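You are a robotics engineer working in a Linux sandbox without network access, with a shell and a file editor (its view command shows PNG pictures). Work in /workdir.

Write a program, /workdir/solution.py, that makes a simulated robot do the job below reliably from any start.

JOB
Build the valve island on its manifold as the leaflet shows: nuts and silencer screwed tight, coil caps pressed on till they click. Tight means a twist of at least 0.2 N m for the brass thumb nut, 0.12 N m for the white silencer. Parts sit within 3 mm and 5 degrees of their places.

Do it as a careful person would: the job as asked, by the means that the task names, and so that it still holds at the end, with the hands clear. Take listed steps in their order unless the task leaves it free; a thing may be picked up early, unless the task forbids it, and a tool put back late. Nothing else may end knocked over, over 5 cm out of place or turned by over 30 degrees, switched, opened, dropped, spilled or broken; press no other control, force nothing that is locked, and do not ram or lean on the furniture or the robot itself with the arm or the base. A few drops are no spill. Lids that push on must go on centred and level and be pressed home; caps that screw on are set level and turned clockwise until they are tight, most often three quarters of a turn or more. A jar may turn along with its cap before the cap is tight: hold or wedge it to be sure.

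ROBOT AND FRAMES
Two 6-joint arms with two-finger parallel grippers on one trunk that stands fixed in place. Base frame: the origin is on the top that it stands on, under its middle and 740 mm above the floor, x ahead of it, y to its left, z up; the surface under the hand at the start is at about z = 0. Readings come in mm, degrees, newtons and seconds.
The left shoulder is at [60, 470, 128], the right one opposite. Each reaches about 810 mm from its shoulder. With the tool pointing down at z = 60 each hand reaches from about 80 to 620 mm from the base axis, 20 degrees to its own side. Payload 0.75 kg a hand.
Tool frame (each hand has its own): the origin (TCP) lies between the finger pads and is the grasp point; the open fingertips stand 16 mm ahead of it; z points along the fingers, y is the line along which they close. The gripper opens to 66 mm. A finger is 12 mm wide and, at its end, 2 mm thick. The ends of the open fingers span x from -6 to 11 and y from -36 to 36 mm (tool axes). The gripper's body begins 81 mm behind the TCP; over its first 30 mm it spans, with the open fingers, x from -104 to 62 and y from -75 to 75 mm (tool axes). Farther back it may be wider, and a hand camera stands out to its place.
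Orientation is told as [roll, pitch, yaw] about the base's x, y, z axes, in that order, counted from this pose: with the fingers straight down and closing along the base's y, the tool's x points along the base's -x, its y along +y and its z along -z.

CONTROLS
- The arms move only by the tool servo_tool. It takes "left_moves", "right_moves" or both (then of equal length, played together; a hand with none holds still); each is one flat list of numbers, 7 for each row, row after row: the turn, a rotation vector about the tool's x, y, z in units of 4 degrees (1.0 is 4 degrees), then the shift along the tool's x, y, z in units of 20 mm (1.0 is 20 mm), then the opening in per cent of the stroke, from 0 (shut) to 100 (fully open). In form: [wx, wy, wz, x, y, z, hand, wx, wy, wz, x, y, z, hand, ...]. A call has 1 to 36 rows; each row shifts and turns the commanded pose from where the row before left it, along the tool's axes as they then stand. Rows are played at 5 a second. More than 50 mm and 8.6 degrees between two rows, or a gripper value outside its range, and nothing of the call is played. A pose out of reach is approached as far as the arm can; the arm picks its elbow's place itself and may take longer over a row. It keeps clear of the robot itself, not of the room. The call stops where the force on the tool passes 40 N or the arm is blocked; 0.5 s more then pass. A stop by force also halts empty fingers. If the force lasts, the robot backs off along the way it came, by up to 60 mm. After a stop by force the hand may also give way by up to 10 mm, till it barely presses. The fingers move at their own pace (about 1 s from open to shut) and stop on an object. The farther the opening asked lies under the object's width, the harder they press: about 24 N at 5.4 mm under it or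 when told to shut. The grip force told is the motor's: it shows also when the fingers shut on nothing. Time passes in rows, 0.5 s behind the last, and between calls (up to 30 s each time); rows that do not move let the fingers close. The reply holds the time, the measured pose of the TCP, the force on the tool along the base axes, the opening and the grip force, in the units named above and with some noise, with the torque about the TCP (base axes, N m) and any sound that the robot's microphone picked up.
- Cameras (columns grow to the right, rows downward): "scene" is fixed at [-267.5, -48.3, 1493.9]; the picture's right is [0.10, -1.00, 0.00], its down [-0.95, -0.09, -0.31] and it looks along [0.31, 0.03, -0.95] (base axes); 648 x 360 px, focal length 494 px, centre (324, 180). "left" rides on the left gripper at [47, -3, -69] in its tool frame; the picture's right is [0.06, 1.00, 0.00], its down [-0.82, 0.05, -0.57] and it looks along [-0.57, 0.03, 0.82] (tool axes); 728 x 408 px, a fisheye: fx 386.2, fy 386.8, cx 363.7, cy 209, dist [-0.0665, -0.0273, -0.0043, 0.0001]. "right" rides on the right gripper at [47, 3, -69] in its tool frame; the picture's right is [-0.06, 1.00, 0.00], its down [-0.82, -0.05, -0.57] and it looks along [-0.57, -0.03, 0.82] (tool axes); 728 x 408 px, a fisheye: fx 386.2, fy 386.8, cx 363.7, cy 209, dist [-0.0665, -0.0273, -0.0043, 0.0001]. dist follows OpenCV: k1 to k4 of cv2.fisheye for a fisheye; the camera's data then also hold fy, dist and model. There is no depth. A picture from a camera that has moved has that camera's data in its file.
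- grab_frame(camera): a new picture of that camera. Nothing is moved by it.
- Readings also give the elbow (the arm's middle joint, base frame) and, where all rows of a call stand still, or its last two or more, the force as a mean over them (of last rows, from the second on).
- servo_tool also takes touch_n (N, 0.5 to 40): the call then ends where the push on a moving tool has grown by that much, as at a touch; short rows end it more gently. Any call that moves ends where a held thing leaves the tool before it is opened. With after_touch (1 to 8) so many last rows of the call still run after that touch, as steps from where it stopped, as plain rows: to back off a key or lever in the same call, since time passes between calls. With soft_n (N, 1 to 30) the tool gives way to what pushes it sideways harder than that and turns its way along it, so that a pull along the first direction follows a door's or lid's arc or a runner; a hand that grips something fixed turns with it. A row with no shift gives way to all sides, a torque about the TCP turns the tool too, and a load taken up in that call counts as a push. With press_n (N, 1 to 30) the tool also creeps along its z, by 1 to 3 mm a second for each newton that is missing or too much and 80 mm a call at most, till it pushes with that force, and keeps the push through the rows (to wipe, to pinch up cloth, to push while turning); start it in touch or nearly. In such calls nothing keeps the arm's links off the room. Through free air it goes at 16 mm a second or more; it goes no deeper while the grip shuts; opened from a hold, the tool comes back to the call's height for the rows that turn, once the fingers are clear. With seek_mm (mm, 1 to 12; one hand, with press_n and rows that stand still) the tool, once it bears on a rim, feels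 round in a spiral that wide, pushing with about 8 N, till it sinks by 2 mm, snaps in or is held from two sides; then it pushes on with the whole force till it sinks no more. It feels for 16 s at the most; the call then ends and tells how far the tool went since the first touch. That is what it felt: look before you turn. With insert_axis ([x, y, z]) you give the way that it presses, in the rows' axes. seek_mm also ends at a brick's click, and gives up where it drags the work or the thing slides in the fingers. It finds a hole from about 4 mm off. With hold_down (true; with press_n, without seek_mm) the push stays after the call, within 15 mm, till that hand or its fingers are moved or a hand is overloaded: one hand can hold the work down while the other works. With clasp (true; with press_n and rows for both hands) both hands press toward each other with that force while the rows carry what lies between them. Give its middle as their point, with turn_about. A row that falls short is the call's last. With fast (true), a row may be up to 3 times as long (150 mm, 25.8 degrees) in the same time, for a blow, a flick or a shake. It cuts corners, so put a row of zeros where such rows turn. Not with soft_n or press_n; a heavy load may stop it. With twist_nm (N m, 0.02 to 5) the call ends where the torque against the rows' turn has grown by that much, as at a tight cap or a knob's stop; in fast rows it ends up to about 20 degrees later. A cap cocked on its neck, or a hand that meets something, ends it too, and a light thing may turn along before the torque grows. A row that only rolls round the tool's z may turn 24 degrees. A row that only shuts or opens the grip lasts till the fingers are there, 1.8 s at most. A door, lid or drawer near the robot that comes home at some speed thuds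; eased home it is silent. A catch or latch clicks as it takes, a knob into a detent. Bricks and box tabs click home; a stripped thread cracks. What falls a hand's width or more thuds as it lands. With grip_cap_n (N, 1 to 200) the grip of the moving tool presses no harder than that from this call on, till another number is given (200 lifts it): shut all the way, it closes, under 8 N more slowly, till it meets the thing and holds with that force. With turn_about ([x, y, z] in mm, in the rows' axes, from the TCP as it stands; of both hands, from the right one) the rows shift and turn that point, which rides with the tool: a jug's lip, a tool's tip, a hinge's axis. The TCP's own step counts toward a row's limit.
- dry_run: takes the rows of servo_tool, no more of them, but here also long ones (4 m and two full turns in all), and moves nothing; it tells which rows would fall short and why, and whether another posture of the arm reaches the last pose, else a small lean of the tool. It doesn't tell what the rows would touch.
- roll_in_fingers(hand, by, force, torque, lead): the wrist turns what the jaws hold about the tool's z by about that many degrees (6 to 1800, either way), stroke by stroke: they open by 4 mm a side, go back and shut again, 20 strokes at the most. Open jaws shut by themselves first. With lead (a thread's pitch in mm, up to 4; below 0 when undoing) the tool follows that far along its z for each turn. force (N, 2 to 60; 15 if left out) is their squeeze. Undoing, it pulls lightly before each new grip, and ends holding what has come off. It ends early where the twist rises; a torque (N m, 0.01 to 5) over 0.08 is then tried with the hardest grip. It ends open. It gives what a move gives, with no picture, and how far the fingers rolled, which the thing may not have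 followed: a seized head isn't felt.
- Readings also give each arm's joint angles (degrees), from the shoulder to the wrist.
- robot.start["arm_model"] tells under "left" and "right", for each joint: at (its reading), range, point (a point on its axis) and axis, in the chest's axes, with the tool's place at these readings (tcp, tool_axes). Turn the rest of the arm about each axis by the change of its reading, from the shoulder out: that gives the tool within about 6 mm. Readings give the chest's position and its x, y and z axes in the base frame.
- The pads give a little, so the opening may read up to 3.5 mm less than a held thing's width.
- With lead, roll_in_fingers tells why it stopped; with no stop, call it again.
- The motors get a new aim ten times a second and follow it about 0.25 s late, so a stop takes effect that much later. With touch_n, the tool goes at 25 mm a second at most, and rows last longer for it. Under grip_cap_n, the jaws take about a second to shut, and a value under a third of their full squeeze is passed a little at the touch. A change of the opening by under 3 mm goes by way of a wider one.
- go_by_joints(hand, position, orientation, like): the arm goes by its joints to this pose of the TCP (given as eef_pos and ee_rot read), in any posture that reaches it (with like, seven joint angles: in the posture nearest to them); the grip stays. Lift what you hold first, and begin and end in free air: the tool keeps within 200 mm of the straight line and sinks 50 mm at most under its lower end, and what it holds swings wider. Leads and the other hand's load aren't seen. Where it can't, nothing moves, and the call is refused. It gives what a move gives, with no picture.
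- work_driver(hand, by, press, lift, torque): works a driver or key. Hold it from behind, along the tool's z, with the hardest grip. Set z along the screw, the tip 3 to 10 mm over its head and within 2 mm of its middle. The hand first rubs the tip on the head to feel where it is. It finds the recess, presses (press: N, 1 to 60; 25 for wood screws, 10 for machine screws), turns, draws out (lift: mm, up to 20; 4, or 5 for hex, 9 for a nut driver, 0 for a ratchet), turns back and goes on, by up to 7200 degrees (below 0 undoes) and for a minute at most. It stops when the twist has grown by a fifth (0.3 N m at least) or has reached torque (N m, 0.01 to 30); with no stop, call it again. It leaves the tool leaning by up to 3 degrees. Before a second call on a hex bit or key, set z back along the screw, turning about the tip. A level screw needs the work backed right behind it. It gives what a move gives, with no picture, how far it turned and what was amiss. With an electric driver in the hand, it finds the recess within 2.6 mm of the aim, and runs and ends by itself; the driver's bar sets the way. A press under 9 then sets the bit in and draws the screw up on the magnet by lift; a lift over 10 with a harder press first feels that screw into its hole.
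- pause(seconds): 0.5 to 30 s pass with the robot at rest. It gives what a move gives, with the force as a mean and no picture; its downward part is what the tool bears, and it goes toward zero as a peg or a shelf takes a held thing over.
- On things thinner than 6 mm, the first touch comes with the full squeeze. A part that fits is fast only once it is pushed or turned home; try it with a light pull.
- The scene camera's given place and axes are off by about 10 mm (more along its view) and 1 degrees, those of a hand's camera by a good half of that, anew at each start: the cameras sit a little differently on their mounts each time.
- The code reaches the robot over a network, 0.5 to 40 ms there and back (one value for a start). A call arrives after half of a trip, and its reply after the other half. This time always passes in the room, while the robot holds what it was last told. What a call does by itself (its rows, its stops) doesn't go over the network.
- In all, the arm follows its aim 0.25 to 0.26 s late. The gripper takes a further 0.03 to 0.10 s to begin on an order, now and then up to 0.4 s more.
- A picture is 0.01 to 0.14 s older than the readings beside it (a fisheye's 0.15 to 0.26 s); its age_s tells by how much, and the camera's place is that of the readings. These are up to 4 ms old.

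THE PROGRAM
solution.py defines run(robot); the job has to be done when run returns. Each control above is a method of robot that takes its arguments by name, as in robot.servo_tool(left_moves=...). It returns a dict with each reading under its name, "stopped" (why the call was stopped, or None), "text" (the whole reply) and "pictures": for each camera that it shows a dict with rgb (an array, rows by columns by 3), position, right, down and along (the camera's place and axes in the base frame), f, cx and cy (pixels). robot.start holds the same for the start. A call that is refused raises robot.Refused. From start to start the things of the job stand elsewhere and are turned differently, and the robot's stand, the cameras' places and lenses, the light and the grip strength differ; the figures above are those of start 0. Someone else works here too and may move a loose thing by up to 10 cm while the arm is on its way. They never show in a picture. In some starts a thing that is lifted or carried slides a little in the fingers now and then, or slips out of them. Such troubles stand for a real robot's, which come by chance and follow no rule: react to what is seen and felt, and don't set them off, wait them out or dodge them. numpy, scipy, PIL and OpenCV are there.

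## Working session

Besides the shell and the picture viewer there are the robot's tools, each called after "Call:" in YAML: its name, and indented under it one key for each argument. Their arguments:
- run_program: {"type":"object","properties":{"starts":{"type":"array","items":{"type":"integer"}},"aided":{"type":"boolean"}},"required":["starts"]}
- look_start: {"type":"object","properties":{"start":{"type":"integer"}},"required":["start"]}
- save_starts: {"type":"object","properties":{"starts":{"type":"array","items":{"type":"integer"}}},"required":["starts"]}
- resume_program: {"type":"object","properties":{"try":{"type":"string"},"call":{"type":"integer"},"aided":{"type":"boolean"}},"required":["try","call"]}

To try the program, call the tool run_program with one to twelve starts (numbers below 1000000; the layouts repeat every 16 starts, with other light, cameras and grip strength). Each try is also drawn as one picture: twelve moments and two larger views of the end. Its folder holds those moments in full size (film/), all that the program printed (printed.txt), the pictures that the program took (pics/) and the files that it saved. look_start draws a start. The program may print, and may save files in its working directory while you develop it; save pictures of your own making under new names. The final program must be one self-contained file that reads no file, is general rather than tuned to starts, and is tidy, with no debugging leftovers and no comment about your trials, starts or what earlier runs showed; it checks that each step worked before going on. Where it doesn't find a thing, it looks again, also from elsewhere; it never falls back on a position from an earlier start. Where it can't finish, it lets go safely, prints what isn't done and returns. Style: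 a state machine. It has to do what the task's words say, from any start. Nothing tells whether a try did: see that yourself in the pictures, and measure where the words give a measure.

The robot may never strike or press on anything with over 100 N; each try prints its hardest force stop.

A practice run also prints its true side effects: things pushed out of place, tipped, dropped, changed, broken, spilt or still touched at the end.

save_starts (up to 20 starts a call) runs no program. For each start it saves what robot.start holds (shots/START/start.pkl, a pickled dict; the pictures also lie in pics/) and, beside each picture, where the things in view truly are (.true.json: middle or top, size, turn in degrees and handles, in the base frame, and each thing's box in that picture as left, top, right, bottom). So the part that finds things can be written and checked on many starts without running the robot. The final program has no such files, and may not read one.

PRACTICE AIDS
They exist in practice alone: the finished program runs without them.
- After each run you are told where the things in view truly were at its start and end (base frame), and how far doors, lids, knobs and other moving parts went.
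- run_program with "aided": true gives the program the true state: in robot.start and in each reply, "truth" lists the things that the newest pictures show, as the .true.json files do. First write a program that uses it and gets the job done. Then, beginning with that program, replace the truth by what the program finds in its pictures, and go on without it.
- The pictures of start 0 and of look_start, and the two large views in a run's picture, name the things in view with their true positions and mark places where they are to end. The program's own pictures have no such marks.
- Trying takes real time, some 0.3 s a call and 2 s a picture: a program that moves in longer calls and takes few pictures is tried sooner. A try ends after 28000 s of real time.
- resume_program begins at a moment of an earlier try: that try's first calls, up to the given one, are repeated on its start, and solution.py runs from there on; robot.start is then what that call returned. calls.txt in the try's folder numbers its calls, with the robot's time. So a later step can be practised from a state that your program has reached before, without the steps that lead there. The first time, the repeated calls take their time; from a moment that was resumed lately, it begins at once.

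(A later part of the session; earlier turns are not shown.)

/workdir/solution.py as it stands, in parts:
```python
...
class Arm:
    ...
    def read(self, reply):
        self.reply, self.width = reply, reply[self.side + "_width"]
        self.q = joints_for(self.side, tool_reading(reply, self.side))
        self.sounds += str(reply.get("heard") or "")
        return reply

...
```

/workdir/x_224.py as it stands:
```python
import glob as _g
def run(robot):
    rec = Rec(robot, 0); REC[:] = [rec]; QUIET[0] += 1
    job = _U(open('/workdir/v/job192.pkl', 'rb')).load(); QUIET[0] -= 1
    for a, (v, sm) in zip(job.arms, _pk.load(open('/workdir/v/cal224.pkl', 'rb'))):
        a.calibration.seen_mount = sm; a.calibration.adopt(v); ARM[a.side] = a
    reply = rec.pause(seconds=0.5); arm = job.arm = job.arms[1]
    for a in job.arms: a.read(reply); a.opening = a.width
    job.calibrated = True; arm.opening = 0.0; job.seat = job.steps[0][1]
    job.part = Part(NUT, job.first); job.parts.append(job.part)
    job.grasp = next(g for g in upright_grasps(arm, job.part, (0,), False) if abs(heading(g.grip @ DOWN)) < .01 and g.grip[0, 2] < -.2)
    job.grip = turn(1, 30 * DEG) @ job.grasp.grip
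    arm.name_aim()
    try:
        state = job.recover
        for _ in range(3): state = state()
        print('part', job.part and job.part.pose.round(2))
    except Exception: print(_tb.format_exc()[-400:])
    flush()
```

```bash
cd /workdir; ls -la solution.py old/final_04*.py; cat v/m041.txt; diff old/final_041.py old/final_042.py
```

```text
-rw-r--r-- 1 agent agent 108024 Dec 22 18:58 old/final_040.py
-rw-r--r-- 1 agent agent 108324 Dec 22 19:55 old/final_041.py
-rw-r--r-- 1 agent agent 108566 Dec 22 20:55 old/final_042.py
-rw-r--r-- 1 agent agent 116619 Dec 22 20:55 solution.py
start216 nutL [-0.2  0.6 -1.1] tilt 1.1 s0.72 v6 | nutR [-0.2  0.5 -0.3] tilt 0.5 s0.80 v6 | sil [-0.4  0.4  1.1] tilt 0.3 s0.64 v6
start217 nutL [-0.1  0.  -0.8] tilt 1.6 s0.70 v6 | nutR [ 0.9  0.3 -0.6] tilt 0.6 s0.67 v6 | sil [0.2 1.  2.2] tilt 0.5 s0.52 v6
start218 nutL [-0.5 -0.3 -0.6] tilt 1.3 s0.86 v6 | nutR [-0.4  0.1  0.1] tilt 0.2 s0.95 v6 | sil [-0.1 -0.   1.8] tilt 0.4 s0.85 v6
start219 nutL [-0.6 -1.1  0.5] tilt 1.5 s0.62 v6 | nutR [-0.6 -0.2 -0.8] tilt 0.4 s0.78 v6 | sil [-0.2 -0.3  0.8] tilt 0.6 s0.60 v6
start220 nutL [ 0.3 -0.5 -0.6] tilt 1.7 s0.81 v6 | nutR [ 0.4  1.1 -0. ] tilt 0.7 s0.83 v6 | sil [0.  0.8 1.7] tilt 0.3 s0.72 v6
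start222 nutL [-0.4  0.1 -0.4] tilt 0.7 s0.91 v6 | nutR [ 0.4  0.5 -0.4] tilt 0.6 s0.95 v6 | sil [-0.5  1.   1.7] tilt 0.6 s0.65 v6
start223 nutL [-0.6  0.6 -0.6] tilt 0.7 s0.49 v6 | nutR [-0.5 -0.1 -0.6] tilt 0.6 s0.53 v6 | sil [ 0.3 -0.3  0.9] tilt 0.3 s0.37 v6
start205 nutL [-0.2  1.  -1.4] tilt 2.2 s0.66 v6 | nutR [ 0.7 -1.  -2. ] tilt 1.2 s0.63 v6 | sil [-0.1  0.1  1.3] tilt 0.3 s0.48 v6
start214 nutL [-0.6 -0.1 -0.7] tilt 1.3 s0.74 v6 | nutR [-0.3 -0.1 -0.9] tilt 0.7 s0.57 v6 | sil [-0.4  0.6  0.9] tilt 0.5 s0.63 v6
1546a1547
>                 self.effort += 25 * ("the force" in str(trouble))  # What blocks the hand is not pushed at for long.
2102c2103,2104
<             self.spot, self.seat = part.pose if spot is None else spot, None
---
>             # The spot has room for the hand as it took the part, however that has tipped since.
>             self.spot, self.seat, self.grip = part.pose if spot is None else spot, None, self.grasp.grip
```

```bash
cd /workdir; cat x_224.py; ls; ls tries 2>/dev/null | tail -15; sed -n 1530,1575p old/final_042.py; sed -n 2075,2125p old/final_042.py
```

```text
import glob as _g
def run(robot):
    rec = Rec(robot, 0); REC[:] = [rec]; QUIET[0] += 1
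    job = _U(open('/workdir/v/job192.pkl', 'rb')).load(); QUIET[0] -= 1
    for a, (v, sm) in zip(job.arms, _pk.load(open('/workdir/v/cal224.pkl', 'rb'))):
        a.calibration.seen_mount = sm; a.calibration.adopt(v); ARM[a.side] = a
    reply = rec.pause(seconds=0.5); arm = job.arm = job.arms[1]
    for a in job.arms: a.read(reply); a.opening = a.width
    job.calibrated = True; arm.opening = 0.0; job.seat = job.steps[0][1]
    job.part = Part(NUT, job.first); job.parts.append(job.part)
    job.grasp = next(g for g in upright_grasps(arm, job.part, (0,), False) if abs(heading(g.grip @ DOWN)) < .01 and g.grip[0, 2] < -.2)
    job.grip = turn(1, 30 * DEG) @ job.grasp.grip
    arm.name_aim()
    try:
        state = job.recover
        for _ in range(3): state = state()
        print('part', job.part and job.part.pose.round(2))
    except Exception: print(_tb.format_exc()[-400:])
    flush()
__pycache__
build.py
cam0.py
collect6.py
dev.py
devtail.py
drops.py
e74.py
e75.py
e76.py
e77.py
ed.py
ends.py
ends2.py
exp1.py
fake.py
fall.py
fit0.py
lib0.py
logs.py
measure.py
measure2.py
off.py
old
pics
pics.py
runs
sheet.py
shots
show.py
solution.py
src
src_014
src_017
src_020
src_021
src_022
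src_023
src_025
src_026
src_027
src_028
src_030
src_037
st.py
start0
strokes.py
t1.py
t10.py
t11.py
t12.py
t13.py
t14.py
t15.py
t16.py
t17.py
t18.py
t19.py
t2.py
t20.py
t21.py
t22.py
t23.py
t24.py
t25.py
t26.py
t27.py
t28.py
t3.py
t30.py
t31.py
t32.py
t33.py
t4.py
t40.py
t41.py
t42.py
t43.py
t44.py
t45.py
t46.py
t47.py
t48.py
t49.py
t5.py
t50.py
t51.py
t52.py
t53.py
t54.py
t55.py
t56.py
t57.py
t58.py
t59.py
t6.py
t7.py
t70.py
t71.py
t72.py
t73.py
t74.py
t75.py
t76.py
t77.py
t78.py
t79.py
t8.py
t80.py
t81.py
t82.py
t83.py
t84.py
t9.py
tq.sh
tr.sh
up.py
v
x_170.py
x_192.py
x_224.py
x_cock.py
x_drop.py
x_dry.py
x_flip.py
x_mix.py
x_tight.py
    PATIENCE = 120  # How many states one step of the leaflet may take.

    def __init__(self, robot):
        self.robot = robot
        self.arms = [Arm(robot, side) for side in SHOULDERS]
        self.steps, self.parts, self.fixed, self.bare = leaflet_steps(), [], {}, BareTable()
        self.shunned, self.lost = {kind: [] for kind in KINDS}, set()
        self.arm, self.part, self.grasp, self.grip, self.spot, self.seat = None, None, None, None, None, None
        self.effort, self.rounds, self.calibrated = 0, 0, False

    def run(self, state):
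        while state and self.effort < self.PATIENCE:
            self.effort += 1
            try:
                state = state()
            except Exception as trouble:  # Whatever it was, the hand must be freed safely.
                print(f"Trouble: {trouble}")
                self.effort += 25 * ("the force" in str(trouble))  # What blocks the hand is not pushed at for long.
                state = self.recover
        self.finish()

    # -- moving and looking

    def things(self, *but):
        return [*self.fixed.items(), *((part.kind.shape, part.pose) for part in self.parts if part not in but)]

    def holds(self):
        return (self.grip is not None and self.arm.opening == 0
                and max(self.grasp.span - 4, 1) < self.arm.width < self.grasp.width + 4)

    def view_pose(self, arm, view):
        x, y, z, yaw, pitch = view
        sign = -1 if arm.side == "left" else 1
        return arm.calibration.base @ tool_pose((x, sign * y, z), sign * yaw * DEG, pitch * DEG)

    def use(self, arm):
        """Makes this the working arm, with the other one out of its way."""
        if self.arm not in (None, arm):
            self.travel(self.view_pose(self.arm, PARK))
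        self.arm = arm

    def travel(self, goal, opening=Arm.STROKE, floor=80):
        """Goes to the goal: low and slowly with a part, else over the floor and with the fingers set on the way."""
        arm = self.arm
        if not arm.aim_known:
            arm.name_aim()
            if part.turns < 0:
                low = arm.pose
                with suppress(Trouble):  # The fingers slide off a part that is still on its thread.
                    arm.lift(22)
                if arm.pose[2, 3] > low[2, 3] + 14 and arm.width > kind.width - 4:
                    self.grip = inverse(shift(z=kind.short) @ self.seat) @ low
                    return self.mount
                arm.play([arm.relaxed()])
        raise Trouble(f"the {kind.name} does not come off")

    def reverse(self):
        """A part that spins without ever taking the thread is upside down; it is taken off to be turned over."""
        part, kind = self.part, self.part.kind
        print(f"The {kind.name} does not take the thread.")
        self.arm.grip(kind.width + 12)
        self.back_off()
        part.pose, self.seat = self.seat @ about(kind.top / 2 * UP, DOWN), None
        part.dropped = part.confirmed = True
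        return self.choose

    def recover(self):
        """Frees the hand after a trouble, and takes up the work from what can be seen."""
        arm, part = self.arm, self.part
        if self.grip is not None or self.seat is not None:
            part.dropped = True
        if self.holds():
            arm.lift(part.kind.entry + 15 if self.seat is not None else 10)
            spot = self.relay_spot(self.grasp)
            # The spot has room for the hand as it took the part, however that has tipped since.
            self.spot, self.seat, self.grip = part.pose if spot is None else spot, None, self.grasp.grip
            return self.put_down
        if self.grip is not None:
            last, self.grip = arm.pose @ inverse(self.grip), None
            over_seat = self.seat is not None and apart(last, self.seat) < 5
            part.pose = level(last) if over_seat else shift(z=-last[2, 3]) @ level(last)
        arm.grip(max(arm.width + 8, arm.opening))
        with suppress(FellShort):
            arm.lift(np.clip(200 - arm.pose[2, 3], 0, 40))
        if not self.calibrated:
            self.effort += 15
            return self.calibrate
        if part is None:
            return self.survey
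        return self.check if self.seat is not None and apart(part.pose, self.seat) < 5 else self.search

    def finish(self):
        """Lets go of what is still held, parks the arms and tells what is left."""
        try:
            if self.holds():
                self.recover()()
            self.travel(self.view_pose(self.arm, PARK))
```

```bash
cd /workdir; nohup sh -c 'sleep 1380; cp /workdir/old/final_042.py /workdir/solution.py' >/dev/null 2>&1 & echo $! > /workdir/v/timer.pid; tail -25 /workdir/solution.py | head -5
```

```text
            if OPT.get('only'): job.steps = [job.steps[i] for i in eval(OPT['only']).get(K, range(20))]
            job.run(job.calibrate)
    except SystemExit: pass
    except Exception: LOG(_tb.format_exc()); print(_tb.format_exc()[-600:])
    flush(); print('real', round(_tm.time() - rec.t0), 'cpu', round(_tm.process_time()), 'calls', rec.n)
```

Call:
resume_program:
  try: "041_start224"
  call: 488

```text
start 224: the program ran to its end; ended at 824 s after 21 calls; force stops 0; side effects: none; picture: runs/042_start224/film.png
truly, at the start (base frame, mm): green seal plate middle [330.0, 339.0, 16.0], turned -90.0 degrees; blue valve middle [70.0, 313.0, 32.0], turned 109.0 degrees; black coil middle [291.0, -343.0, 15.0], turned 10.0 degrees; green seal plate middle [330.0, 283.0, 16.0], turned -90.0 degrees; silver valve middle [227.0, 413.0, 32.0], turned 80.0 degrees; black coil middle [493.0, -496.0, 15.0], turned -58.0 degrees; green seal plate middle [330.0, 227.0, 16.0], turned -90.0 degrees; silver valve middle [442.0, 239.0, 32.0], turned -48.0 degrees; black coil middle [389.0, -185.0, 15.0], turned -174.0 degrees; green seal plate middle [330.0, 171.0, 16.0], turned -90.0 degrees; blue valve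 middle [174.0, 288.0, 32.0], turned -130.0 degrees; black coil middle [339.0, -256.0, 15.0], turned 134.0 degrees; clamp bar middle [140.0, -10.0, 10.0], turned -112.0 degrees; yellow coil cap middle [44.0, -281.0, 7.0], turned -60.0 degrees; yellow coil cap middle [479.0, -297.0, 7.0], turned -78.0 degrees; yellow coil cap middle [204.0, -302.0, 7.0], turned 70.0 degrees
truly, at the end (base frame, mm): green seal plate middle [270.0, -127.0, 34.0], turned -90.0 degrees; blue valve middle [270.0, -127.0, 67.0], turned -90.0 degrees; black coil middle [291.0, -343.0, 15.0], turned 10.0 degrees; green seal plate middle [270.0, -79.0, 34.0], turned -90.0 degrees; silver valve middle [270.0, -79.0, 67.0], turned -90.0 degrees; black coil middle [493.0, -496.0, 15.0], turned -58.0 degrees; green seal plate middle [269.0, -31.0, 34.0], turned -90.0 degrees; silver valve middle [270.0, -31.0, 67.0], turned -90.0 degrees; black coil middle [389.0, -185.0, 15.0], turned -174.0 degrees; green seal plate middle [271.0, 17.0, 34.0], turned -90.0 degrees; blue valve middle [270.0, 17.0, 67.0], turned -90.0 degrees; black coil middle [339.0, -256.0, 15.0], turned 134.0 degrees; clamp bar middle [249.0, -56.0, 63.0], turned -90.0 degrees; yellow coil cap middle [44.0, -281.0, 7.0], turned -60.0 degrees; yellow coil cap middle [479.0, -297.0, 7.0], turned -78.0 degrees; yellow coil cap middle [204.0, -302.0, 7.0], turned 70.0 degrees
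part [[   1.      0.01   -0.    -86.94]
 [  -0.01    1.     -0.   -184.24]
 [   0.      0.      1.     -1.32]
 [   0.      0.      0.      1.  ]]
```

```bash
cd /workdir; kill $(cat v/timer.pid) 2>/dev/null; cp old/final_042.py solution.py; cmp solution.py old/final_042.py && python3 -c "
import ast,re;s=open('solution.py').read();ast.parse(s);import solution;print('ok',callable(solution.run),len(s.splitlines()),max(map(len,s.splitlines())));print(re.findall(r'open\(|pickle|truth|/workdir',s))"; cat runs/042_start224/printed.txt | tail -8
```

```text
ok True 2134 120
[]
part [[   1.      0.01   -0.    -86.94]
 [  -0.01    1.     -0.   -184.24]
 [   0.      0.      1.     -1.32]
 [   0.      0.      0.      1.  ]]
```

View /workdir/runs/042_start224/film.png

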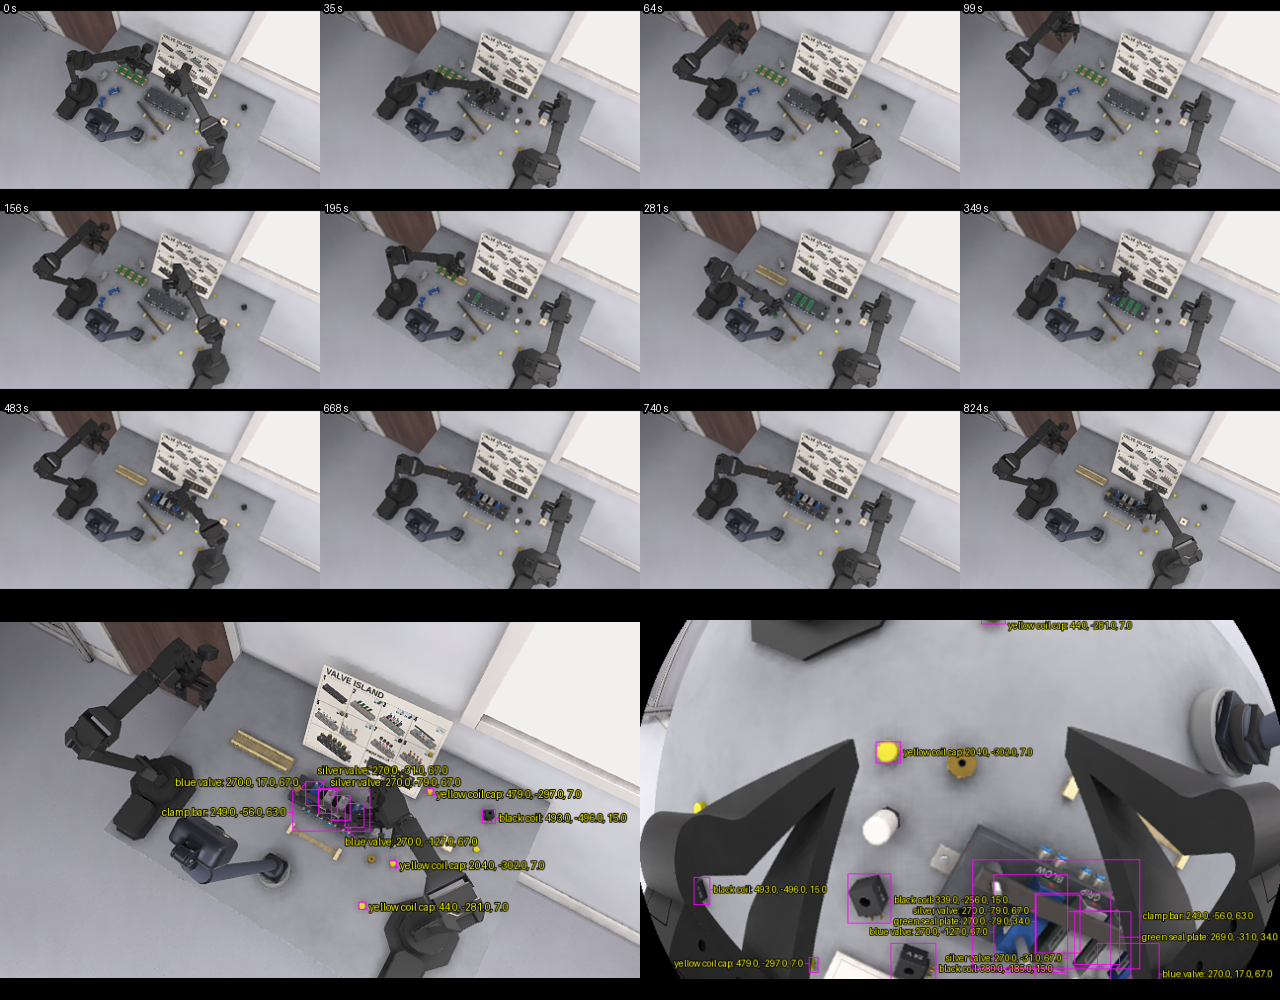

